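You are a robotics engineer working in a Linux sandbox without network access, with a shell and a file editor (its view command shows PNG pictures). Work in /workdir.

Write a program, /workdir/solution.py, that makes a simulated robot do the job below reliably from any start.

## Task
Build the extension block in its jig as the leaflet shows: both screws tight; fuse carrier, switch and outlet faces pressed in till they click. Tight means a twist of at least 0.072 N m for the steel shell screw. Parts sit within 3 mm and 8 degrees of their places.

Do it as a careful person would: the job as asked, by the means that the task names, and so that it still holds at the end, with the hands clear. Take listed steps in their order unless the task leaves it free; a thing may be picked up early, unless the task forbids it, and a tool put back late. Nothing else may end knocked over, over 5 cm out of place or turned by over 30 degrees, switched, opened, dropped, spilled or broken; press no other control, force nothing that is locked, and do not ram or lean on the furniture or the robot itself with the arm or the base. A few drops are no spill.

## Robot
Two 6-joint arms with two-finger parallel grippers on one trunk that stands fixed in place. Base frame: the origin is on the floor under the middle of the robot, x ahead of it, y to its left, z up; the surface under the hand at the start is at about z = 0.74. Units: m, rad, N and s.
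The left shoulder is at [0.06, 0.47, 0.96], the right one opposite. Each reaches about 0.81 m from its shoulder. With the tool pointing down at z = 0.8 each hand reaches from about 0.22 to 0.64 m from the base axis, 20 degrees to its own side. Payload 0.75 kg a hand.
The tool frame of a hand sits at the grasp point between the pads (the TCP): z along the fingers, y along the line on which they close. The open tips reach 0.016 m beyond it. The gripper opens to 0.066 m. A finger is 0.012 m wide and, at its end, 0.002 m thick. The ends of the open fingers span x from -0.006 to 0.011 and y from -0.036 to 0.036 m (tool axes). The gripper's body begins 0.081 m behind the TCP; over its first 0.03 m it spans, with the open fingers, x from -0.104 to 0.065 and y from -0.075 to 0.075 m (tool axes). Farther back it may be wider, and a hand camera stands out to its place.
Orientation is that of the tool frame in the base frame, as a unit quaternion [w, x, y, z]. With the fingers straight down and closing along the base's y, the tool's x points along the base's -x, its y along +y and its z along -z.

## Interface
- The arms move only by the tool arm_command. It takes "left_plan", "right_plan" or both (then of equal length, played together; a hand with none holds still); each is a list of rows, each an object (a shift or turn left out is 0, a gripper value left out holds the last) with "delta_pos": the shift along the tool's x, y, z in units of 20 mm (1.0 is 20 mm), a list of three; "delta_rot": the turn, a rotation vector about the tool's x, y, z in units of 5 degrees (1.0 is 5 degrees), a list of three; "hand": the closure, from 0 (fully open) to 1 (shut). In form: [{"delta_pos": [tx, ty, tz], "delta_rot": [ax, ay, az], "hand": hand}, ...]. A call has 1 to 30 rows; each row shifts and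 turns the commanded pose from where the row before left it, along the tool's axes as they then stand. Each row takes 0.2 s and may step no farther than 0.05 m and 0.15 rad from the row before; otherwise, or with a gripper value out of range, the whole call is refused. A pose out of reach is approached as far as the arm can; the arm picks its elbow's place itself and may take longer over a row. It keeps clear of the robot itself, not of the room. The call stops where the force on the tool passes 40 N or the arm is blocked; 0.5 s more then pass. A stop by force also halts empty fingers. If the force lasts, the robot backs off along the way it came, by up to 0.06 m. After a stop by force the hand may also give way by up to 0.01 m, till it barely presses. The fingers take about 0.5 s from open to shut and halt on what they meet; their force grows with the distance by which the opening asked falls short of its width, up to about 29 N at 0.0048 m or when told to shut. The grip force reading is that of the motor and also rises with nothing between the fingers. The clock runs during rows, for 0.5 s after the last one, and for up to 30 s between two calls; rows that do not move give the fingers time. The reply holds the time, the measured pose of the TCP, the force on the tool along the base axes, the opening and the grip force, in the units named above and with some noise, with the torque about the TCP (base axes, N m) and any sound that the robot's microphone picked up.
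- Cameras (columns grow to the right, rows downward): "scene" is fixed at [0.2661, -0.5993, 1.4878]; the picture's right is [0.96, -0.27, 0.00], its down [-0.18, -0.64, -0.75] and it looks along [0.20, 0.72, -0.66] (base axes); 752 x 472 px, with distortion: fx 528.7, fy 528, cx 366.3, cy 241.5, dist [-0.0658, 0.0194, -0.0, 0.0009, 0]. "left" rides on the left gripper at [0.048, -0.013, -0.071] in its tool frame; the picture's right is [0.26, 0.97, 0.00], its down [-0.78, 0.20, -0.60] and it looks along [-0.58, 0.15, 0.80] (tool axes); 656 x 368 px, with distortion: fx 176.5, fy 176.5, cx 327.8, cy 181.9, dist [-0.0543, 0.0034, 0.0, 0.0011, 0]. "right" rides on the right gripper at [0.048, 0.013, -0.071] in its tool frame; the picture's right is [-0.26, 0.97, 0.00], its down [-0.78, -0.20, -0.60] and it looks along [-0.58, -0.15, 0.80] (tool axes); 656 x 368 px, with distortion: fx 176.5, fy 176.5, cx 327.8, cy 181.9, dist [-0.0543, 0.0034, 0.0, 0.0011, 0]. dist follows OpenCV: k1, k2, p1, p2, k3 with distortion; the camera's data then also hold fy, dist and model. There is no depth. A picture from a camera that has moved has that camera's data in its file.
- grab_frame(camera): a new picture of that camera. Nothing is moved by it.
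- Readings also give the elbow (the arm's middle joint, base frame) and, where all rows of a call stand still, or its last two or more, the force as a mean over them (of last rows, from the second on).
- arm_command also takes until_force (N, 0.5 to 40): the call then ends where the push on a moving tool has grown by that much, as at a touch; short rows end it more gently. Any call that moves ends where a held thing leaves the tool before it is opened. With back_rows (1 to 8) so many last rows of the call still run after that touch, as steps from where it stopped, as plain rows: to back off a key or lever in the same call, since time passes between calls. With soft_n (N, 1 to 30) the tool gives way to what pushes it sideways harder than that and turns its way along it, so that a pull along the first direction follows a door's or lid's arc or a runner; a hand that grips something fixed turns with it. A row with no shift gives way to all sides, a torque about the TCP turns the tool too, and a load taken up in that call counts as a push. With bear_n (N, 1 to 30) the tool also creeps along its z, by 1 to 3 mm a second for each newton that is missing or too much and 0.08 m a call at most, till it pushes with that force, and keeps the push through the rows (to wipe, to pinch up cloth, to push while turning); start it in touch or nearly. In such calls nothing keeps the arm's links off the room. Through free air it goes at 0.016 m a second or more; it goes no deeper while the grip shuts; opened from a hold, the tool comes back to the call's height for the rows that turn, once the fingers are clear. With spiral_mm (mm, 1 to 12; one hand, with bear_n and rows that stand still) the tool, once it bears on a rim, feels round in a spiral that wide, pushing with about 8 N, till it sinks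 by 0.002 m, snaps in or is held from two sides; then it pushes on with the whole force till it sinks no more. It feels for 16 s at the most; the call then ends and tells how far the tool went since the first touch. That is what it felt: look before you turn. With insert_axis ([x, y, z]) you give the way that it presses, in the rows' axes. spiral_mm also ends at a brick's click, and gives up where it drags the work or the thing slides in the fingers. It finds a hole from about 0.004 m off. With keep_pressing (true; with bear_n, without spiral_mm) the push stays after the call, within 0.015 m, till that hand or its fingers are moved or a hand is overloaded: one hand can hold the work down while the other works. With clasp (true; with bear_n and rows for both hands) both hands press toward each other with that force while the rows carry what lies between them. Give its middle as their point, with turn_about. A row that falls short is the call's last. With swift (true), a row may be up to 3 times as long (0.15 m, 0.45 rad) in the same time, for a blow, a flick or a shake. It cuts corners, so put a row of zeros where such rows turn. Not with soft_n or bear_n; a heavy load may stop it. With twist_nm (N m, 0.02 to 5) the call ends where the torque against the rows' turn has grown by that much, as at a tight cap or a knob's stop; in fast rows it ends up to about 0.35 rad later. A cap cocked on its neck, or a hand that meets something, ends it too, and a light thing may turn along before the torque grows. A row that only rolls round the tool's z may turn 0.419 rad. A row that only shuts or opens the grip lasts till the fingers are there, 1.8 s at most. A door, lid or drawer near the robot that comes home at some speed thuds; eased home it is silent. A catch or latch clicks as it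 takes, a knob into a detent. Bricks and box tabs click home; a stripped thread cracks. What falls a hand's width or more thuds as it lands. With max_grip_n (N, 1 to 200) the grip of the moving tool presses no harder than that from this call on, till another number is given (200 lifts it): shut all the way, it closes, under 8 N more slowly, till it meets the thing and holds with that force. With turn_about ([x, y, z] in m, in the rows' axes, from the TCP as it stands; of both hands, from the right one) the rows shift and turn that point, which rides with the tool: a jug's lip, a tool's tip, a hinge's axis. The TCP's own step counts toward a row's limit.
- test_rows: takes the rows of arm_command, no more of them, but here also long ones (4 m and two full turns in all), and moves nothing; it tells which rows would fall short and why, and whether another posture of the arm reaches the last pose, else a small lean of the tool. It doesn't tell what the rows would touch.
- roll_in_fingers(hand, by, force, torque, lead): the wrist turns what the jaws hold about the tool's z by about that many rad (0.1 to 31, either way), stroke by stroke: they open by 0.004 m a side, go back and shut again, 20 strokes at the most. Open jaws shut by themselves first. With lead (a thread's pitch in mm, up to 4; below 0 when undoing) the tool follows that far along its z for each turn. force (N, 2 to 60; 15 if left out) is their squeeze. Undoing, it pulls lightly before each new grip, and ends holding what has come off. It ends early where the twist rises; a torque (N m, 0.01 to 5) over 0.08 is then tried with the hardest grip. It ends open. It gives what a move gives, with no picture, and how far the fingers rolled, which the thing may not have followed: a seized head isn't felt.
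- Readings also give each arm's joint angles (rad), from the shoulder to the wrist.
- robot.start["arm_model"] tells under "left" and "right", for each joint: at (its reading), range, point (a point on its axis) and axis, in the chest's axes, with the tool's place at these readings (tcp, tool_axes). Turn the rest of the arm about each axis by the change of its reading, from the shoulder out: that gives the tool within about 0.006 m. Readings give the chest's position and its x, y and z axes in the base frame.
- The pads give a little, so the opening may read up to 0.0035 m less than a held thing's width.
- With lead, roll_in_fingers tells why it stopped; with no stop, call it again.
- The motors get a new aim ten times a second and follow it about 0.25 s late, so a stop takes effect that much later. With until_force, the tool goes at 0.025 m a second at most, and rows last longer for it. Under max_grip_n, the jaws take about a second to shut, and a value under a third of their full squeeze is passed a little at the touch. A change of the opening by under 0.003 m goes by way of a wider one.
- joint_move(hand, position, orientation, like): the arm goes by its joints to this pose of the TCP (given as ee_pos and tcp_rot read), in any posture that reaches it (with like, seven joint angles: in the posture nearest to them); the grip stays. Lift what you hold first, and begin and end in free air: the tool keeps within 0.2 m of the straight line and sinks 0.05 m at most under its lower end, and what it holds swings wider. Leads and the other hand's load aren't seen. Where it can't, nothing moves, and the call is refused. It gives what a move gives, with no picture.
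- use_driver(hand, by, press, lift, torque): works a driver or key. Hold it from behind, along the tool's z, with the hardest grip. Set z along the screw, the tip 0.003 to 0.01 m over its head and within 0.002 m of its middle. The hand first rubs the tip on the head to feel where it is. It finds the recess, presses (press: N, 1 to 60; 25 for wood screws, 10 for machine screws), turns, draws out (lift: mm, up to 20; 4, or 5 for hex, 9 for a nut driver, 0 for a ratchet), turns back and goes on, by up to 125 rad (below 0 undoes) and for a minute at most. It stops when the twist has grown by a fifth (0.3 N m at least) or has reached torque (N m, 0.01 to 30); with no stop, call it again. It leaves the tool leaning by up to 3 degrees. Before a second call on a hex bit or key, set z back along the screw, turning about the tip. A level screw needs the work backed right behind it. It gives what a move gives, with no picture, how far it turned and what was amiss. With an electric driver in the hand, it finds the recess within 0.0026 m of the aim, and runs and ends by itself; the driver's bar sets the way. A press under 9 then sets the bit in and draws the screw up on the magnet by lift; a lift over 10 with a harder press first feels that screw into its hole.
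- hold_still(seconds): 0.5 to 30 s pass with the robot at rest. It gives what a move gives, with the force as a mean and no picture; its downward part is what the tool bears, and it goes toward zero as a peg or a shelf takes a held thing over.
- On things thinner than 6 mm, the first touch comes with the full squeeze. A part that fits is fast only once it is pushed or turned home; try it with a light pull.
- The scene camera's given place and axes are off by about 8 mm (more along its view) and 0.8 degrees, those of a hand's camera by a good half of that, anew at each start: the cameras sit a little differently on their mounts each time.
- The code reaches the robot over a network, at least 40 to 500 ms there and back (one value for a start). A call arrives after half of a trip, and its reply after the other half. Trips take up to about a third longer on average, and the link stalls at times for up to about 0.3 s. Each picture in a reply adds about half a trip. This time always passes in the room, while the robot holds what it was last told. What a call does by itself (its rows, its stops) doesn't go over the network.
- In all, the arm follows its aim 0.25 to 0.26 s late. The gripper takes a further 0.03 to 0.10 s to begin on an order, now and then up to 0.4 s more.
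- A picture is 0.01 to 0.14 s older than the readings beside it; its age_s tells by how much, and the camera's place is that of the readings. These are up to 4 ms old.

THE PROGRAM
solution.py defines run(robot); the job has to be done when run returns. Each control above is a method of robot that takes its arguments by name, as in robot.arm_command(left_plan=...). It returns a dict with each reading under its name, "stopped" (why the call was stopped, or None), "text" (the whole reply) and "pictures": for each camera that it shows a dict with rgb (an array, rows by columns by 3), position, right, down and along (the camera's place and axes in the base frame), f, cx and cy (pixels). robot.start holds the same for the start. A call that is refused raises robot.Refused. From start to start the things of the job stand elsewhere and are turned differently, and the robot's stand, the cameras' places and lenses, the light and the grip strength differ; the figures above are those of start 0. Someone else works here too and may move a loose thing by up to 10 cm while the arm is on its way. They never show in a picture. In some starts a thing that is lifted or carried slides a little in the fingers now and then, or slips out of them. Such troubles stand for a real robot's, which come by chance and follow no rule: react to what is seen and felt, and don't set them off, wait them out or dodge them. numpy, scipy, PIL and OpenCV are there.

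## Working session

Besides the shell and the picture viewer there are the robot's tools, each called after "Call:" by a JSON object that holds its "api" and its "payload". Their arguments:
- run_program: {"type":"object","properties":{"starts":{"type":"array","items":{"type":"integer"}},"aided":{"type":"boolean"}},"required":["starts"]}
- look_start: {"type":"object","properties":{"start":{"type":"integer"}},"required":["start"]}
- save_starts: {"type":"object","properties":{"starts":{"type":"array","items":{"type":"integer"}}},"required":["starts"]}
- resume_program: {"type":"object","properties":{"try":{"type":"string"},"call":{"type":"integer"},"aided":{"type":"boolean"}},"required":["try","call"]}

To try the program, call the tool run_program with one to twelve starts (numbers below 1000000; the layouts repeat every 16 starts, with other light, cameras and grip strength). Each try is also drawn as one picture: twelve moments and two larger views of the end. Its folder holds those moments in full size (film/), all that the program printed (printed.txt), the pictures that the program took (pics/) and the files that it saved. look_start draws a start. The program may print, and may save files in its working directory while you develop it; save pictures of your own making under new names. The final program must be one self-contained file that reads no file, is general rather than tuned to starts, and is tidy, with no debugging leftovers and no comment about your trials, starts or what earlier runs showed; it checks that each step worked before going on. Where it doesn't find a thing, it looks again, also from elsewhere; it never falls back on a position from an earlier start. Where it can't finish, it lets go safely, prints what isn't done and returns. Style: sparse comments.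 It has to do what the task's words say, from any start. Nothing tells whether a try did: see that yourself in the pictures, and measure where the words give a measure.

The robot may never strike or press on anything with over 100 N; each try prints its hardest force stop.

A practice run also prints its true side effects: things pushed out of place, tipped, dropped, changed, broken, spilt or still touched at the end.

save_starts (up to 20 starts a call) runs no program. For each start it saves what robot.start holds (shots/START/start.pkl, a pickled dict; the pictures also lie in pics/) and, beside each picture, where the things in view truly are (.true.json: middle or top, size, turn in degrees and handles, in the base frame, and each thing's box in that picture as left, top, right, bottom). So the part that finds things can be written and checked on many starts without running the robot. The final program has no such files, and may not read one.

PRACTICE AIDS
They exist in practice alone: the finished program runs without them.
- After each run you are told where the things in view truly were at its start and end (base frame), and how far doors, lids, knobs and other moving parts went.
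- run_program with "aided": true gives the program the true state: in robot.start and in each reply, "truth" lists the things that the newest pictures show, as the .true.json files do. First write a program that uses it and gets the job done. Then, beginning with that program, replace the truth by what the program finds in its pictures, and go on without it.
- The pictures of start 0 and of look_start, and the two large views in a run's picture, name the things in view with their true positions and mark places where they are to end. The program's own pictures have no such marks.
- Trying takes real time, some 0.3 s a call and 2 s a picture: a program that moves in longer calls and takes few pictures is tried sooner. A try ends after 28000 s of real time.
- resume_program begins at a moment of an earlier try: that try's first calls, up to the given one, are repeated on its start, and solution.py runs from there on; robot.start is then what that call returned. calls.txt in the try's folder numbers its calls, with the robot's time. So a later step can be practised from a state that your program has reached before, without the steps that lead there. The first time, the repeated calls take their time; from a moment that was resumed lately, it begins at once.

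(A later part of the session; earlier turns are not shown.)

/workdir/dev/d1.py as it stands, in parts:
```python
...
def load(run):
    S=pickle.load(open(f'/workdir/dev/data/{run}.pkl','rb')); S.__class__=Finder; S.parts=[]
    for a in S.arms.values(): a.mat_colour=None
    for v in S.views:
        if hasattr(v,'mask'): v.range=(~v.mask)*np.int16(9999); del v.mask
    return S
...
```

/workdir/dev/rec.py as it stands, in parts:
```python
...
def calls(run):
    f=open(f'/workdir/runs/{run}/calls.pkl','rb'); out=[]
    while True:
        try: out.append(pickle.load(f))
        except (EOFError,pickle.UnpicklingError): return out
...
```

```bash
cd /workdir/runs/017_start5; ls . state | head -40; cut -c1-220 log.txt | head -120
```

```text
.:
calls.pkl
calls.txt
dbg
film
film.png
log.txt
pics
printed.txt
solution.py
state

state:
18.pkl
58.pkl
76.pkl
[6 2290s c2]    look 0.24 161 [ 1.3  2.   0.8 -5.4 -2.6  8.4]
[9 2294s c2] at [-0.1  0.3 -0.2] [-0.736  0.644  1.504  0.001  0.995 -1.042] true [-140.   -9.    3.] yaw 113 tilt 81 z [-4, 10]
[10 2299s c2] free 12.75 [-1.1 -0.  -0.8]
[11 2303s c3] free -6.76 [ 0.5 -0.2 -0.8]
[13 2313s c3] stroke 1 7.2 10s [ 0.5 -0.2 -0.8] [-3.3  1.6 -3.8] lag 5.11 -4.71 w 8.1 0.1 tq 0.07 true [-140.  -10.    3.] yaw 111 tilt 81 z [-4, 10] []
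[16 2323s c3] stroke 1 7.2 10s [-0.  -0.5 -0.2] [-2.1  0.2 -1.1] lag 9.58 0.69 w 8.0 0.1 tq 0.07 true [-141.  -15.    3.] yaw 112 tilt 81 z [-4, 10] []
[18 2333s c3] stroke 1 7.2 10s [ 0.2 -0.6  0.4] [-2.  -0.4 -3. ] lag 4.01 -0.74 w 8.0 0.0 tq 0.07 true [-142.  -21.    3.] yaw 112 tilt 81 z [-4, 10] []
[18 2333s c3] CHECKPOINT down
[21 2341s c3] stroke 0.3 7.8 6s [-0.7 -0.8 -0.6] [-1.4 -0.8 -2. ] lag 5.22 -1.62 w 7.9 0.1 tq 0.07 true [-139.  -27.    3.] yaw 114 tilt 81 z [-4, 10] []
[23 2347s c3] stroke 0.3 7.2 6s [ 0.1 -0.6 -1.7] [-3.   1.6 -2.1] lag 9.09 1.14 w 7.5 0.1 tq 0.08 true [-138.  -28.    3.] yaw 114 tilt 81 z [-4, 10] []
[25 2352s c3] stroke 0.3 6.5 6s [-1.5  1.8  0. ] [-0.5 -0.2 -1.6] lag 16.38 -1.74 w 7.4 0.1 tq 0.09 true [-136.  -25.    3.] yaw 114 tilt 81 z [-4, 10] []
[27 2358s c3] stroke 0.3 5.8 6s [ 0.6 -0.9 -1.6] [-2.3  1.4 -1.6] lag 9.25 -3.82 w 6.8 0.1 tq 0.11 true [-136.  -26.    3.] yaw 114 tilt 81 z [-4, 10] []
[29 2363s c3] stroke 0.3 5.0 6s [-0.9  0.8  1.3] [ 0.2 -0.7 -1.9] lag 17.84 -0.69 w 5.7 0.0 tq 0.11 true [-136.  -26.    3.] yaw 114 tilt 81 z [-4, 10] []
[31 2369s c3] stroke 0.3 0.0 6s [ 2.2 -1.9 -0.6] [-2.4  1.  -2.5] lag 15.98 -1.82 w 0.0 25.8 tq 0.1 true [-136.  -26.    3.] yaw 114 tilt 81 z [-4, 10] []
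[33 2374s c3] stroke 0.3 0.0 6s [-1.4  1.1 -0.5] [-0.7  0.3 -2.4] lag 16.89 -0.69 w 0.0 25.6 tq 0.11 true [-137.  -24.    3.] yaw 113 tilt 81 z [-4, 10] []
[36 2377s c3]    look 0.29 147 [-0.1  0.7 -0.   0.7  1.7 -4.4]
[36 2377s c3] TIGHT true [-137.  -24.    3.] yaw 113 tilt 81 z [-4, 10]
[41 2389s c4]    look 0.15 129 [ 3.1 -0.3 -0.9  2.9  5.8 -0.5]
[44 2393s c4] at [-1.   0.2 -2.2] [ 0.893  0.953  0.911  0.003  1.281 -0.978] true [-73. -64.   3.] yaw 50 tilt 81 z [-4, 10]
[49 2398s c4] lid [ -1.5  -0.2 -12.2]
[50 2403s c4] free 5.26 [-0.  -0.4 -2.3]
[51 2407s c4] free -13.26 [-0.2  0.9 -2.1]
[53 2417s c4] stroke 1 7.2 10s [-0.2  0.9 -2.1] [-1.  -2.3 -6. ] lag 6.21 -7.47 w 6.7 0.1 tq 0.08 true [-73. -64.   3.] yaw 50 tilt 81 z [-4, 10] []
[56 2428s c4] stroke 1 7.2 10s [ 0.5  1.  -2.1] [-1.  -2.1 -5. ] lag 8.83 -5.15 w 7.1 0.1 tq 0.15 true [-73. -64.   3.] yaw 50 tilt 81 z [-4, 10] []
[58 2438s c4] stroke 1 7.2 10s [-0.2  0.4 -1. ] [-0.2 -1.9 -5.1] lag 4.42 -8.4 w 8.2 0.0 tq 0.13 true [-73. -64.   3.] yaw 50 tilt 81 z [-4, 10] []
[58 2438s c4] CHECKPOINT down
[61 2445s c4] stroke 0.3 7.8 5s [ 0.9 -0.9 -0.3] [ 0.7 -2.  -4.7] lag 5.09 -6.81 w 8.1 0.1 tq 0.08 true [-73. -64.   3.] yaw 50 tilt 81 z [-4, 10] []
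[63 2451s c4] stroke 0.3 7.2 6s [-0.  -0.7 -4. ] [ 0.2 -2.2 -3.9] lag 3.23 -8.79 w 6.2 0.1 tq 0.11 true [-73. -64.   3.] yaw 50 tilt 81 z [-4, 10] []
[65 2456s c4] stroke 0.3 6.5 6s [-0.5 -0.  -4.1] [-0.1 -2.6 -4.7] lag 5.53 -8.43 w 6.7 0.1 tq 0.1 true [-73. -64.   3.] yaw 50 tilt 81 z [-4, 10] []
[67 2462s c4] stroke 0.3 5.8 6s [-0.  -0.8 -4.2] [-0.2 -1.  -2.9] lag 7.3 -6.2 w 5.1 0.0 tq 0.1 true [-73. -64.   3.] yaw 50 tilt 81 z [-4, 10] []
[69 2467s c4] stroke 0.3 5.0 6s [ 0.8  1.9 -1. ] [-0.4 -3.2 -3. ] lag 10.28 -7.26 w 5.0 0.0 tq 0.08 true [-73. -64.   3.] yaw 50 tilt 81 z [-4, 10] []
[71 2473s c4] stroke 0.3 0.0 6s [-0.4 -0.8  1.9] [ 0.4 -2.  -3.4] lag 8.11 -6.45 w 0.1 25.8 tq 0.09 true [-73. -64.   3.] yaw 50 tilt 81 z [-4, 10] []
[73 2478s c5] stroke 0.3 0.0 6s [ 0.5  0.5 -3.2] [-0.5 -3.  -2.9] lag 7.92 -1.88 w 0.2 25.5 tq 0.08 true [-73. -64.   3.] yaw 50 tilt 81 z [-4, 10] []
[76 2481s c5]    look 0.58 250 [-1.1  0.5 -0.7 -3.  -3.2  2.3]
[76 2481s c5] TIGHT true [-73. -64.   3.] yaw 50 tilt 81 z [-4, 10]
[76 2481s c5] CHECKPOINT tight
[76 2481s c5] plan outlet face 0.0
[76 2481s c5] pick outlet face left cost 0.0 0.0 tilt 0.0 q [-0.69   0.503  1.896  0.     0.743 -2.276]
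[81 2492s c5]    look 0.7 124 [-1.  -0.1 -0.7  1.5  2.7  2.5]
[81 2492s c5]   refit outlet face 0.23 0.16 0.01 [-5.1  4.3  0.1 -0.1 -0.1 21.8] err [ 13. 105.  -0.] tilt 0/0 yaw -75/101.0
[81 2492s c5] TROUBLE the outlet face is not where it was
[84 2499s c6]    look 0.4 324 [-0.9 -0.8  0.5 -0.9  4.1  1.8]
[86 2504s c6]    look 0.62 133 [-2.  -0.2 -0.3  0.8 -0.2  2.6]
[89 2515s c6]    look 0.47 515 [-2.  -1.8 -0.9  2.4 -4.6  4.4]
[89 2515s c7]   find outlet face near (0.19, 0.12, 0.02) err [16. 96.  4.] tilt 0/0 yaw 131/101.0
[91 2520s c7]    look 0.6 476 [-1.4 -2.  -1.1  0.7 -2.2  5.2]
[93 2524s c8]    look 0.73 352 [-2.  -2.2 -0.3 -0.3  0.3  5.4]
[95 2530s c8]    look 0.57 366 [-1.5 -0.8 -1.   3.3 -2.9  4.8]
[97 2536s c11]    look 0.7 121 [-1.4 -0.7  0.3  2.4  0.9  4.5]
[99 2539s c11]    look 0 0 [ 0.  0. -0.  0.  0.  0.]
[102 2550s c11]    look 0.76 64 [ 1.  -0.1  0.9  2.7  4.7  3.1]
[102 2550s c11]   find outlet face wide (0.57, 0.28, 0.33) err [-20. -91.  31.] tilt 0/0 yaw -84/-137.0
[105 2565s c13]    look 0 0 [0. 0. 0. 0. 0. 0.]
[107 2570s c13]    look 0 0 [ 0. -0.  0.  0.  0.  0.]
[110 2579s c13]    look 0.8 74 [-0.3  0.7  0.1  1.6  0.2  0.4]
[110 2579s c13]   find outlet face wide None None
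[114 2593s c14]    look 0.55 385 [-1.6 -2.  -0.4  1.3 -4.8  5.9]
[116 2596s c14]    look 0.5 130 [-2.3 -1.4 -0.8  0.4  1.7  6.4]
[118 2600s c14]    look 0.54 532 [-1.4 -0.8 -0.5  1.  -2.3  7.4]
[120 2604s c14]    look 0.58 302 [-3.5 -0.6 -0.8  1.2 -3.6  2.9]
[122 2611s c15]    look 0.8 96 [-1.9 -0.8  0.1  0.9  1.   5. ]
[124 2614s c15]    look 0.57 387 [ 0.8  1.1 -2.5 -1.4  8.9  5.4]
[126 2616s c15]    look 0.4 352 [-0.5 -0.7 -0.5  2.3 -2.2  6.8]
[129 2625s c16]    look 0.8 131 [ 0.5 -0.4  0.1 -0.1 -0.2 -0.9]
[131 2628s c16]    look 0.46 212 [-0.3 -0.4 -0.5 -2.2 -3.4 -0.8]
[134 2637s c16]    look 0.44 395 [ 0.7 -1.1 -0.7 -0.5 -2.4  5.5]
[136 2642s c16]    look 0.58 384 [ 0.7  1.  -1.  -3.5 -1.1  1.8]
[138 2647s c17]    look 0.53 458 [-0.5  0.1 -0.5  2.  -2.4  2. ]
[141 2658s c17]    look 0.49 594 [-0.7  0.2 -0.   1.  -4.8 -2.3]
[143 2661s c17]    look 0.49 412 [-1.  -0.8 -1.8 -3.6 -7.2  3.8]
[145 2670s c21]    look 0 0 [ 0. -0. -0.  0.  0.  0.]
[147 2677s c21]    look 0.37 178 [-0.9  0.2 -0.2  2.6 -5.3  2.2]
[149 2680s c21]    look 0.37 262 [ 0.4 -0.6  0.1  1.5  1.1  0.2]
[149 2680s c22]   find outlet face wide (0.55, 0.26, 0.38) err [ -10. -260.   34.] tilt 180/0 yaw 13/-137.0
[151 2684s c23]    look 0.67 114 [-0.1  1.  -0.1  0.9 -0.3 -1. ]
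[153 2689s c23]    look 0.4 81 [-4.  -0.6  0.9  0.8  3.   5.6]
[155 2695s c23]    look 0.7 20 [-0.6  0.2  0.1  0.6  0.2  0.1]
[155 2695s c24]   find outlet face wide (0.62, 0.3, 0.43) err [  -5. -302.   37.] tilt 31/0 yaw -166/-137.0
[158 2709s c25]    look 0.66 444 [-2.5 -1.2 -1.5  0.4  1.   6. ]
[160 2714s c25]    look 0.55 339 [-3.1 -1.7  0.2  2.5 -3.6  9. ]
[162 2718s c25]    look 0.39 279 [-1.2  0.3  0.3  1.4  0.5  7.2]
[164 2722s c25]    look 0.61 190 [-1.1 -0.3  1.1  1.9  2.6  8.8]
[166 2725s c26]    look 0.54 499 [-0.7  0.2 -0.9  4.2  2.3  4. ]
[168 2731s c26]    look 0.5 490 [-0.1 -0.2 -0.3  0.1 -1.6  4.6]
[170 2735s c26]    look 0.47 349 [-1.9 -0.5 -0.7 -1.5 -1.1  7. ]
[173 2743s c27]    look 0.69 152 [ 0.2 -0.3 -0.9 -0.1 -0.4 -0.2]
[175 2747s c27]    look 0.47 380 [ 0.7  0.3 -1.2 -2.4 -0.3 -0.8]
[177 2752s c27]    look 0.49 525 [-1.2  0.7  0.7  0.7 -9.1  0.7]
[179 2755s c27]    look 0.54 397 [-0.2 -1.3 -1.8 -3.8 -3.   7.1]
[181 2762s c28]    look 0.54 455 [ 0.  -0.3 -1.2 -3.  -5.9  3.7]
[183 2766s c28]    look 0.41 451 [ 0.3  0.6 -0.8  1.7 -0.7 -0.1]
[185 2770s c28]    look 0.38 289 [ 0.2 -0.4 -0.1  0.8  0.1  3.1]
[187 2778s c33]    look 0.36 95 [-4.2 -0.9  0.7  0.3  2.6  5.9]
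[189 2784s c34]    look 0.71 88 [-1.   1.3  0.1 11.7  0.5  8.8]
[192 2795s c34]    look 0.82 12 [-0.6 -0.   0.2  0.3  0.6  0.4]
[192 2795s c34]   find outlet face None (0.53, 0.2, 0.44) err [ -13. -262.   42.] tilt 180/0 yaw 13/-137.0
[195 2809s c35]    look 0.59 226 [0.6 0.2 1.1 6.6 4.3 6.4]
[197 2812s c36]    look 0.7 98 [ 0.5 -0.1  0.7  4.8  3.5  4.6]
[200 2823s c36]    look 0 0 [ 0. -0.  0.  0.  0.  0.]
[200 2823s c37]   find outlet face None (0.73, 0.36, 0.44) err [-37. -70.  52.] tilt 0/0 yaw -178/-137.0
[200 2823s c37] plan outlet face 0.0
[200 2823s c37] pick outlet face left cost 0.0 0.0 tilt 0.0 q [-0.831  0.43   2.04   0.     0.672 -2.417]
[204 2831s c37]    look 0.63 134 [-1.2 -1.4 -0.3  1.5 -0.1  5.4]
[204 2831s c37]   refit outlet face 0.34 0.11 0.24 [-1.   1.8  0.   0.  -0.  25.8] err [-38.  74.  -0.] tilt 0/0 yaw -75/101.0
[204 2831s c37] TROUBLE the outlet face is not where it was
[207 2839s c38]    look 0.54 243 [-1.3 -0.3  0.1  1.4 -1.9  4.1]
[209 2844s c38]    look 0.55 383 [-0.7  0.4 -0.7  0.3  1.6  4.9]
[211 2848s c38]    look 0.31 229 [-1.  -0.3  0.3  0.1 -0.1 -0. ]
[211 2848s c39]   find outlet face near (0.55, 0.27, 0.4) err [-38.  84.  12.] tilt 72/0 yaw 11/101.0
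[213 2852s c40]    look 0.62 481 [-0.2 -0.8 -0.7  2.8  1.7  4.7]
[215 2856s c40]    look 0.62 347 [-0.7 -1.5 -1.2 -1.9 -1.4  4.3]
[217 2862s c40]    look 0.46 475 [-0.8 -2.2  0.1  2.9  1.1  4. ]
[219 2869s c44]    look 0.58 362 [-1.  -0.6 -0.8  1.1 -0.   5.6]
[221 2873s c44]    look 0.46 310 [-0.7 -0.5  0.1 -2.6  0.3  5.8]
[223 2879s c44]    look 0.71 182 [-1.5 -0.8 -0.5  3.2  0.1  5.2]
[223 2879s c45]   find outlet face wide (0.59, 0.24, 0.49) err [-38.  83.  15.] tilt 81/0 yaw -158/101.0
[225 2884s c45]    look 0.51 161 [-1.7  0.1 -0.4  1.5 -1.   2.4]
[227 2891s c46]    look 0.57 385 [-0.7  0.1 -0.5 -0.1  0.1  6. ]
[229 2894s c46]    look 0.47 430 [-1.6 -4.4 -0.5  2.  -1.4  5.8]
[229 2894s c47]   find outlet face wide (0.5, 0.23, 0.39) err [-39.  86.  11.] tilt 74/0 yaw 16/101.0
```

View /workdir/runs/017_start5/film.png

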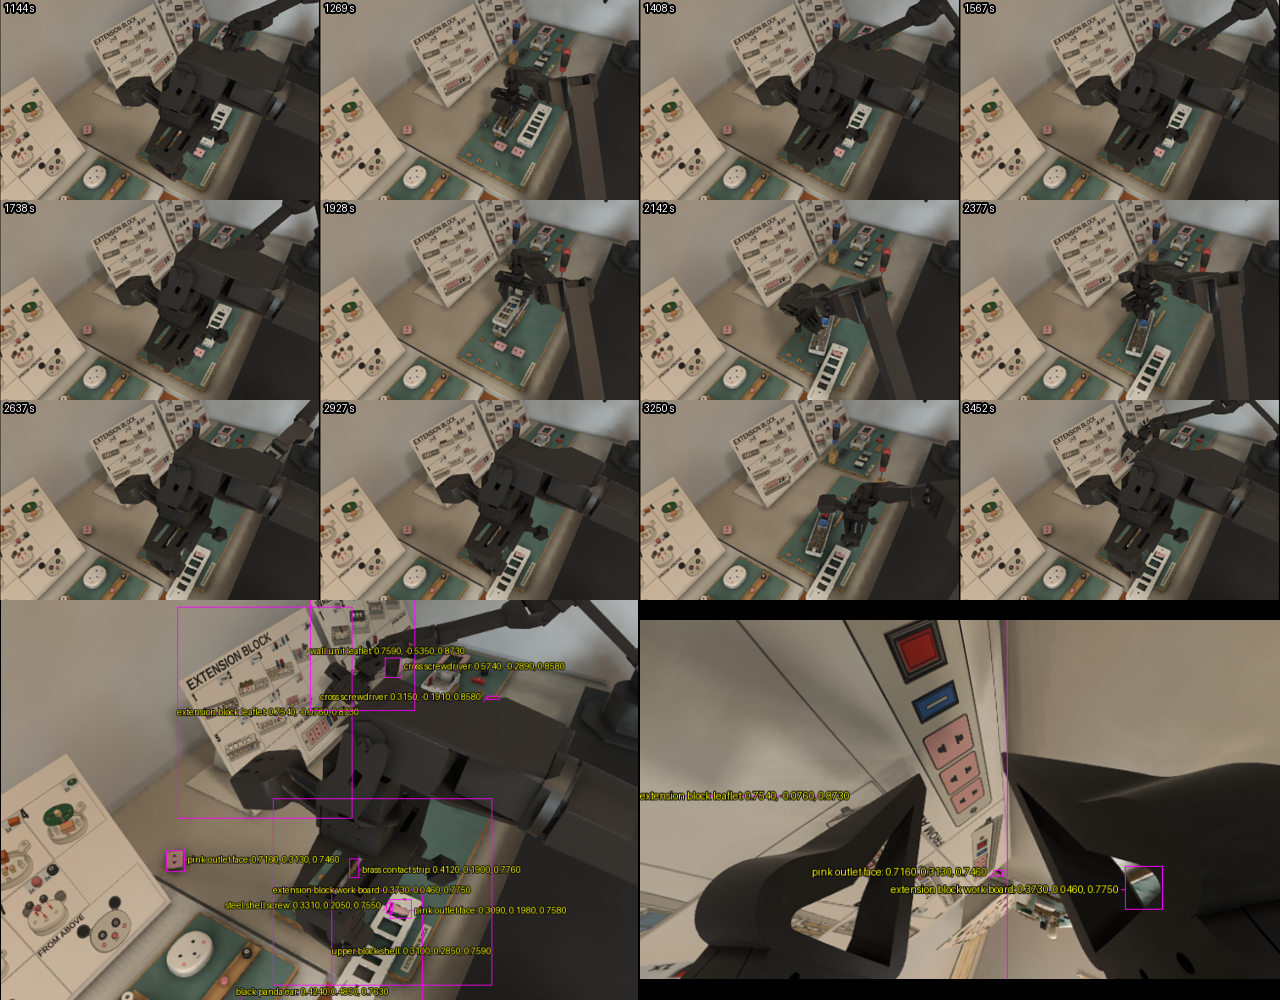

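```bash
cd /workdir/runs/016_start5; ls state; grep -n "CHECKPOINT\|DONE\|IN \|roll\|TIGHT" log.txt | cut -c1-170; wc -l calls.txt; sed -n '1,3p;428,433p' calls.txt | cut -c1-150; grep -n "roll_in" calls.txt | cut -c1-160 | head; cat ../../dev/aid.py
```

```text
16.pkl
198.pkl
209.pkl
214.pkl
259.pkl
270.pkl
275.pkl
28.pkl
291.pkl
306.pkl
312.pkl
34.pkl
353.pkl
373.pkl
379.pkl
408.pkl
420.pkl
426.pkl
468.pkl
483.pkl
489.pkl
49.pkl
497.pkl
517.pkl
545.pkl
556.pkl
573.pkl
591.pkl
605.pkl
62.pkl
622.pkl
68.pkl
88.pkl
9:[16 1179s c4] CHECKPOINT carried
15:[28 1201s c4] IN contact strip [-0.7, -0.4, -6.7, -0.3] true z -6 c [-1, 1, -7] t 0
16:[28 1201s c4] CHECKPOINT in
20:[34 1209s c4] DONE contact strip true [-37.  10.  12.] yaw 180 tilt 0 z [3, 22] 0.54 0.54 [0.3 0.4 0.2 0.4 2.7 4.2] []
21:[34 1209s c4] CHECKPOINT contact strip 0
30:[49 1243s c6] CHECKPOINT carried
36:[62 1267s c6] IN contact strip [0.6, -0.2, -6.5, 0.2] true z -6 c [0, 0, -7] t 0
37:[62 1267s c6] CHECKPOINT in
41:[68 1275s c7] DONE contact strip true [-37.  -9.  12.] yaw 180 tilt 0 z [3, 22] 0.58 0.55 [0.4 0.3 0.5 0.2 1.9 1.5] []
42:[68 1275s c7] CHECKPOINT contact strip 1
52:[88 1313s c8] CHECKPOINT carried
152:[198 1660s c13] CHECKPOINT carried
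162:[209 1685s c14] IN switch [-1.1, 0.4, -5.2, 0.1] true z -6 c [0, 0, -4] t 1
163:[209 1685s c14] CHECKPOINT in
167:[214 1691s c14] DONE switch true [56.  0. 19.] yaw 179 tilt 0 z [3, 35] 0.56 0.5 [ 0.3 -0.2 -0.8 -8.7 -1.5  6.7] ['snap']
168:[214 1691s c14] CHECKPOINT switch 0
190:[259 1777s c19] CHECKPOINT carried
201:[270 1806s c19] IN fuse carrier [-0.2, -0.2, -5.1, 0.2] true z -5 c [0, 1, -5] t 1
202:[270 1806s c19] CHECKPOINT in
206:[275 1813s c20] DONE fuse carrier true [28.  0. 18.] yaw 180 tilt 0 z [3, 33] 0.56 0.86 [-0.3  0.  -0.1 10.8  0.4  2.8] ['snap']
207:[275 1813s c20] CHECKPOINT fuse carrier 0
215:[291 1846s c21] CHECKPOINT carried
229:[306 1890s c22] IN cord sleeve [-0.9, -0.8, -4.9, -0.0] true z -4 c [-1, 0, -4] t 0
230:[306 1890s c22] CHECKPOINT in
234:[312 1898s c22] DONE cord sleeve true [106.   1.  13.] yaw 0 tilt 0 z [3, 23] 0.51 0.69 [ 0.4 -0.2 -0.7  0.  -0.5  6.7] []
235:[312 1898s c22] CHECKPOINT cord sleeve 0
258:[353 1986s c33] CHECKPOINT carried
271:[373 2024s c34] IN upper shell [-0.8, -0.2, -5.7, -0.0] true z -5 c [0, 0, -5] t 0
272:[373 2024s c34] CHECKPOINT in
276:[379 2032s c35] DONE upper shell true [ 0.  0. 23.] yaw 0 tilt 0 z [16, 30] 0.76 0.38 [ 0.  -0.1 -0.1 -0.7 -0.8 -0.3] []
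277:[379 2032s c35] CHECKPOINT upper shell 0
293:[408 2107s c41] CHECKPOINT carried
304:[420 2132s c42] IN screw [-0.3, 0.5, -11.3, -0.1] true z -11 c [0, 0, -11] t 0
305:[420 2132s c42] CHECKPOINT in
309:[426 2140s c42] DONE screw true [-100.    0.   29.] yaw -12 tilt 0 z [19, 39] 0.46 0.31 [-0.2  0.5 -0.6 -1.4 -1.5 -0.1] []
310:[426 2140s c42] CHECKPOINT screw 0
329:[468 2229s c45] CHECKPOINT carried
341:[483 2261s c46] IN screw [-0.8, -0.9, -7.3, 0.0] true z -8 c [-1, 0, -8] t 1
342:[483 2261s c46] CHECKPOINT in
346:[489 2269s c47] DONE screw true [79.  0. 29.] yaw 198 tilt 0 z [19, 39] 0.39 0.36 [ 0.2 -0.5 -0.4  0.2  0.3 -0.1] []
347:[489 2269s c47] CHECKPOINT screw 1
350:[497 2286s c47] CHECKPOINT roll
352:[500 2311s c47]    >> roll_in_fingers the twist at the wrist rose to the torque asked for fingers rolled: 1.222 strokes: 2 stopped: the twist at the wrist rose to the
353:[500 2311s c47] rolled 3 23s [   -0.9    -1.5    -0.3     0.9   -10.4 -1780.5] 0.04 true [-100.   -1.   29.] yaw -82 tilt 0 z [19, 39]
354:[502 2374s c47]    >> roll_in_fingers it has come off its thread and is still held heard: pop fingers rolled: 0.279 strokes: 2 stopped: it has come off its thread and
355:[502 2374s c47] rolled 6 63s [    1.2    -3.7    -3.     25.2    13.  -3003.9] 0.01 true [-100.   -0.   29.] yaw 246 tilt 0 z [19, 39]
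356:[504 2387s c48]    >> roll_in_fingers the grip shut on nothing fingers rolled: 0.0 strokes: 0 stopped: the grip shut on nothing
357:[504 2387s c48] rolled 12 13s [    3.6    -6.5    -2.3    54.2     3.5 -3016.4] 0.0 true [-100.   -0.   29.] yaw 249 tilt 0 z [19, 39]
359:[509 2392s c48] TIGHT true [-100.   -0.   29.] yaw 249 tilt 0 z [19, 39]
362:[517 2411s c49] CHECKPOINT roll
364:[520 2448s c49]    >> roll_in_fingers it has come off its thread and is still held heard: pop fingers rolled: 2.217 strokes: 5 stopped: it has come off its thread and
365:[520 2448s c49] rolled 3 35s [   -0.4    -1.7    -2.6    -5.6    28.5 -3003.6] 0.01 true [79.  1. 28.] yaw 73 tilt 0 z [18, 38]
366:[522 2508s c49]    >> roll_in_fingers the grip shut on nothing fingers rolled: 0.017 strokes: 1 stopped: the grip shut on nothing
367:[522 2508s c49] rolled 6 60s [   -3.7     3.9    -1.3   -30.4    44.  -2946.4] 0.02 true [79.  1. 28.] yaw 67 tilt 0 z [18, 38]
369:[527 2514s c49] TIGHT true [79.  0. 34.] yaw 66 tilt 0 z [24, 44]
379:[545 2542s c50] CHECKPOINT carried
389:[556 2566s c50] IN outlet face [0.0, -0.3, -4.5, -0.0] true z -6 c [12, -55, -6] t 1
390:[556 2566s c50] CHECKPOINT in
395:[563 2576s c51] DONE outlet face true [-51. -71.   6.] yaw 209 tilt 0 z [0, 12] 0.19 0.59 [ 1.3 -1.8  0.1  2.4  0.1  4.5] []
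403:[573 2589s c51] DONE outlet face true [-51. -71.   6.] yaw 209 tilt 0 z [0, 12] 0.23 0.66 [ 1.  -0.8 -0.3 -0.4  0.3  2.7] []
404:[573 2589s c51] CHECKPOINT outlet face 0
414:[591 2614s c52] CHECKPOINT carried
429:[605 2655s c53] IN outlet face [-0.0, 0.1, -5.2, 0.1] true z -5 c [18, -49, -2] t 8
430:[605 2655s c53] CHECKPOINT in
435:[612 2664s c53] DONE outlet face true [ -8. -55.   6.] yaw 221 tilt 0 z [0, 12] 0.23 0.03 [ 0.1 -0.4 -0.2  0.  -0.4  0.1] []
443:[622 2678s c53] DONE outlet face true [ -4. -53.   6.] yaw 210 tilt 0 z [0, 12] 0.2 0.16 [  0.    0.8   0.   -1.    0.3 -14.3] []
444:[622 2678s c53] CHECKPOINT outlet face 1
1052 calls.txt
1 3.9 s arm_command
2 9.9 s arm_command
3 10.2 s grab_frame
428 1146.0 s arm_command
429 1152.1 s arm_command
430 1144.1 s grab_frame
431 1145.8 s hold_still
432 1152.6 s arm_command
433 1156.4 s arm_command
930:930 2311.4 s roll_in_fingers
932:932 2374.4 s roll_in_fingers
934:934 2387.3 s roll_in_fingers
950:950 2448.4 s roll_in_fingers
952:952 2508.2 s roll_in_fingers
import sys,time,pickle,traceback,os; sys.path.insert(0,'/workdir/dev')
np.set_printoptions(precision=3,suppress=True,linewidth=250)
NAMES={'grey cord sleeve':SLEEVE,'upper block shell':UPPER,'brass contact strip':STRIP,'blue fuse carrier':FUSE,'black mains switch':SWITCH,'steel shell screw':SCREW,'pink outlet face':FACE}
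DEV=Record(f=None,robot=None,n=0,S=None)
def short(x):
    if isinstance(x,(float,np.floating)): return round(float(x),2)
    if isinstance(x,(tuple,list)): return type(x)(short(y) for y in x)
    return x
def note(*a):
    if DEV.f is None: DEV.f=open('log.txt','w')
    print(f'[{getattr(DEV.robot,"n",0)} {getattr(DEV.robot,"now",0):.0f}s c{time.process_time():.0f}]',*[short(x) for x in a],file=DEV.f,flush=True)
def picture(v,items,tag):
    os.makedirs('dbg',exist_ok=True); w=copy.copy(v); w.cache={}; w.arm=None; w.rgb=None; w.range=None; w.mask=cv2.imencode('.png',(v.range==0).astype(np.uint8))[1]; w.side=v.arm.side; w.call=v.call=getattr(v,'call',DEV.robot.last)
    w.jig=DEV.S.jig; w.held=v.arm.part and (v.arm.part.kind.name,v.arm.part.grip); w.parts=[(p.kind.name,p.T,p.seat is not None) for p in DEV.S.parts]
    names={id(k.shape):n for n,k in NAMES.items()}; names.update({id(LOWER):'lower',id(CLOSED):'closed',id(MAT_SHAPE):'mat'})
    pickle.dump((vars(w),[(names.get(id(s)),T) for s,T in items]),open(f'dbg/{w.call:04d}_{tag}.pkl','wb'))
def start_id(robot):
    return min(range(16),key=lambda s:norm(np.array(pickle.load(open(f'/workdir/shots/{s}/start.pkl','rb'))['left_ee_pos'])-robot.start['left_ee_pos']))
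NOBODY=dict(centre=[0,0,0],tilt=-1,yaw=0,foot_top_z=[0,0],name='')
class Truth:
    def __init__(s,robot): s.r=robot; s.start=robot.start; s.Refused=robot.Refused; s.things=[]; s.n=0; s.now=0; s.last=0; s.add(robot.start); DEV.robot=s
    def __reduce__(s): return (str,('robot',))
    def add(s,r):
        new=r.get('truth') or []; s.now=r.get('time',s.now); s.new=new
        s.things=[t for t in s.things if not any(n['name']==t['name'] and (norm(np.subtract(n['centre'],t['centre']))<.02 or not any(w in t['name'] for w in('face','screw','strip','eye'))) for n in new)]+list(new)
    def __getattr__(s,name):
        if name.startswith('__'): raise AttributeError(name)
        def call(**kw):
            r=getattr(s.r,name)(**kw); s.n+=1; s.add(r)
            if name=='grab_frame': s.last=s.n
            tail=r['text'].split('chest axes')[-1].split('\n')[1:] if name!='grab_frame' else []
            if r.get('stopped') or tail: note('   >>',name,r.get('stopped') or '',' '.join(tail)[:400])
            return r
        return call
    def get(s,name): return [t for t in s.things if name in t['name']]
    def jig(s):
        t=s.get('lower block shell')
        return at(t[0]['centre'][0]*1e3,t[0]['centre'][1]*1e3,752,t[0]['yaw']*DEG) if t else DEV.S.jig
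    def true(s,kind,T):
        c=apply(s.jig()@inv(DEV.S.jig)@T,kind.middle)
        return min([t for t in s.new if NAMES.get(t['name']) is kind] or [t for t in s.things if NAMES.get(t['name']) is kind] or [NOBODY],key=lambda t:norm(t['centre']-c))
    def err(s,kind,T):
        t=s.true(kind,T); U=s.jig()@inv(DEV.S.jig)@T
        if t is NOBODY: return ''
        return f"err {((apply(U,kind.middle)-t['centre'])*1e3).round(0)} tilt {np.arccos(np.clip(T[2,2],-1,1))/DEG:.0f}/{t['tilt']} yaw {yaw_of(U)/DEG:.0f}/{t['yaw']}"
    def rel(s,part):
        "true place of a part relative to the lower shell"
        t=s.true(part.kind,part.T); J=s.jig()
        return f"true {(apply(inv(J),t['centre'])*1e3).round(0)} yaw {t['yaw']-yaw_of(J)/DEG:.0f} tilt {t['tilt']} z {[round((z-.752)*1e3) for z in t['foot_top_z']]}"
def checkpoint(S,tag):
    os.makedirs('state',exist_ok=True)
    d=dict(jig=S.jig,home=S.home,parts=[(p.kind.name,p.T,p.seat,p.grip) for p in S.parts],
           arms={h:{**{k:v for k,v in vars(a).items() if k not in('robot','reply','masks','part')},'part':a.part and S.parts.index(a.part)} for h,a in S.arms.items()})
    pickle.dump(d,open(f'state/{DEV.robot.n}.pkl','wb')); note('CHECKPOINT',tag)
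def restore(S,path):
    d=pickle.load(open(path,'rb')); S.jig,S.home=d['jig'],d['home']; S.parts=[]
    for n,T,seat,grip in d['parts']:
        k=[k for k in KINDS if k.name==n][0]; p=Part(k,T); p.T=T; p.grip=grip; p.seat=None if seat is None else min(k.seats,key=lambda s:norm((s-seat)[:3,3])); S.parts.append(p)
    for h,v in d['arms'].items():
        a=S.arms[h]; vars(a).update(v); a.part=None if v['part'] is None else S.parts[v['part']]; a.masks={}; a.view()
def resumed(robot,cls,first,state):
    from rec import Rec
    robot=Truth(Rec(robot)); robot.start=pickle.load(open(f'/workdir/shots/{first}/start.pkl','rb')); S=DEV.S=cls(robot); restore(S,state)
    r=robot.hold_still(seconds=.5)
    for a in S.arms.values(): a.read(r)
    return S
def f4(w): return (w*[1e3,1e3,1e3,1/DEG]).round(1).tolist()
def tz(F):
    "true foot height over the rim, centre height error, tilt, true xy from seat"
    k=F.kind; T=F.arm.T@inv(F.part.grip); t=DEV.robot.true(k,T); rim=inv(DEV.S.jig)@F.rim
    c=apply(inv(DEV.robot.jig()@rim),t['centre'])-k.middle
    return f"true z {(t['foot_top_z'][0]-.752-rim[2,3])*1e3:.0f} c {(c*1e3).round(0).astype(int).tolist()} t {t['tilt']}"
```

```bash
cd /workdir/runs; for n in 1 100 200 300 400 428 429 430 431 500 600 700 740 760 780 800 850 900 918 919 920; do echo "$(sed -n ${n}p 011_start5/calls.txt) | $(sed -n ${n}p 016_start5/calls.txt) | $(sed -n ${n}p 017_start5/calls.txt)"; done; sed -n 236,258p 016_start5/log.txt | cut -c1-200; ls 017_start5/film; cat 017_start5/printed.txt | head; python3 -c "
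import pickle
c=pickle.load(open('017_start5/calls.pkl','rb')); print(type(c),len(c)); 
x=c[0] if isinstance(c,list) else c
print(str(x)[:600])"
```

```text
1 3.9 s arm_command | 1 3.9 s arm_command | 1 3.9 s arm_command
100 314.4 s arm_command | 100 314.4 s arm_command | 100 314.4 s arm_command
200 605.9 s grab_frame | 200 605.9 s grab_frame | 200 605.9 s grab_frame
300 874.2 s arm_command | 300 874.2 s arm_command | 300 874.2 s arm_command
400 1087.8 s arm_command | 400 1087.8 s arm_command | 400 1087.8 s arm_command
428 1146.0 s arm_command | 428 1146.0 s arm_command | 428 1146.0 s arm_command
429 1152.1 s arm_command | 429 1152.1 s arm_command | 429 1152.1 s arm_command
430 1152.5 s grab_frame | 430 1144.1 s grab_frame | 430 1144.1 s grab_frame
431 1160.9 s arm_command | 431 1145.8 s hold_still | 431 1145.8 s hold_still
500 1325.6 s grab_frame | 500 1284.8 s arm_command | 500 1284.2 s arm_command
600 1521.9 s arm_command | 600 1623.0 s joint_move | 600 1621.9 s joint_move
700 1715.0 s arm_command | 700 1806.3 s arm_command | 700 1806.6 s arm_command
740 1802.0 s arm_command | 740 1896.0 s arm_command | 740 1896.8 s arm_command
760 1852.5 s grab_frame | 760 1929.2 s arm_command | 760 1931.0 s arm_command
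780 1899.5 s arm_command | 780 1983.4 s arm_command | 780 1983.8 s arm_command
800 1954.6 s grab_frame | 800 2020.8 s arm_command | 800 2021.0 s arm_command
850 2047.6 s arm_command | 850 2132.1 s arm_command | 850 2139.5 s arm_command
900 2133.9 s arm_command | 900 2234.1 s arm_command | 900 2240.9 s arm_command
918 2171.3 s arm_command | 918 2269.0 s arm_command | 918 2275.8 s arm_command
919 2172.8 s arm_command | 919 2269.3 s grab_frame | 919 2276.2 s grab_frame
920 2174.5 s arm_command | 920 2275.6 s arm_command | 920 2277.8 s hold_still
[312 1898s c23] plan upper shell 0.36
[312 1898s c23] pick upper shell left cost 0.36 0.36 tilt 0.31 q [-1.048  0.739  1.425  0.001  0.972  0.509]
[317 1910s c23]    look 0.65 544 [-0.4 -1.1 -1.2 -1.  -5.4  7.6]
[317 1910s c23]   refit upper shell 1.39 0.78 0.78 [ 9.9  1.  -0.8 -5.1  3.3  7. ] err [-0.  1. -1.] tilt 1/0 yaw -90/-89.0
[321 1914s c23]    look 0.66 560 [-0.5 -1.  -1.  -0.8 -5.5  7.6]
[321 1914s c23]   refit upper shell 1.41 0.78 0.81 [-0.1 -0.1 -0.2 -1.6  1.4 -0.6] err [-0.  1. -1.] tilt 1/0 yaw -90/-89.0
[325 1920s c23]   at [-0.4  0.3 -0.6  1.8  2.  -1.9]
[326 1922s c24]   width 55.0 [-0.  -0.1  0.9 -1.   2.   1. ]
[328 1926s c24]    >> arm_command stopped in row 5 (left hand): the held thing left the tool; the commanded pose is now the measured one stopped in row 5 (left hand): the held thing left the tool; the
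[328 1926s c24] TROUBLE the arm was stopped on its way
[333 1942s c28]    look 0.68 631 [-1.4 -1.  -0.1 -1.1 -4.8  7.5]
[335 1946s c28]    look 0.63 664 [-1.6 -1.  -0.1 -0.9 -5.3 10. ]
[337 1954s c28]    look 0.74 237 [ 0.6 -0.4  0.2 -0.5 -1.   5.5]
[340 1965s c32]    look 0.62 749 [-1.5 -0.8 -0.  -1.2 -4.7  9.1]
[340 1965s c32] plan upper shell 0.36
[340 1965s c32] pick upper shell left cost 0.36 0.36 tilt 0.0 q [-1.032  0.761  1.381  0.     0.999  0.524]
[344 1972s c32]    look 0.65 592 [-0.7 -1.2 -1.2 -0.9 -6.   7.6]
[344 1972s c32]   refit upper shell 1.42 0.79 0.81 [-0.   1.3 -0.6 -9.7  1.9  2.5] err [-0.  1. -1.] tilt 1/0 yaw -90/-90.0
[347 1977s c33]   at [-0.3 -0.1  0.3 -0.9 -3.2  0.4]
[348 1978s c33]   width 54.6 [-0.3  0.2 -0.2  1.9 -3.3  0.5]
[353 1986s c33]    look 0.77 186 [-0.3  0.1 -0.4 -2.4 -1.1  6.6]
[353 1986s c33]   held upper shell 0.96 [-0.3 -0.1  0.7  0.2 -0.1  0.1] err [ 1.  3. -1.] tilt 0/1 yaw -90/-89.0
[353 1986s c33] CHECKPOINT carried
00_1144s.png
01_1269s.png
02_1408s.png
03_1567s.png
04_1738s.png
05_1928s.png
06_2142s.png
07_2377s.png
08_2637s.png
09_2927s.png
10_3250s.png
11_3452s.png
<class 'tuple'> 3
('start', {}, {'stopped': None, 'text': 'taken', 'time': 2276.2, 'left_ee_pos': [0.2698, 0.4675, 1.0904], 'left_tcp_rot': [0.01, 0.007, 1.0, -0.018], 'left_ft_force': [0.3, -0.1, 0.5], 'left_torque': [-0.03, -0.01, -0.05], 'left_gripper_width': 0.0211, 'left_grip_force': 0.1, 'left_joint angles': [-0.024, -0.499, 0.0, 1.943, 0.038, 1.681, -0.035], 'left_elbow': [-0.032, 0.4672, 1.2488], 'right_ee_pos': [0.4128, -0.0334, 0.8287], 'right_tcp_rot': [0.007, 0.965, -0.258, -0.038], 'right_ft_force': [2.0, 3.7, -4.7], 'right_torque': [0.13, -0.04, 0.11], 'right_gripper_width': 0.0179, 'right_grip_fo
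```

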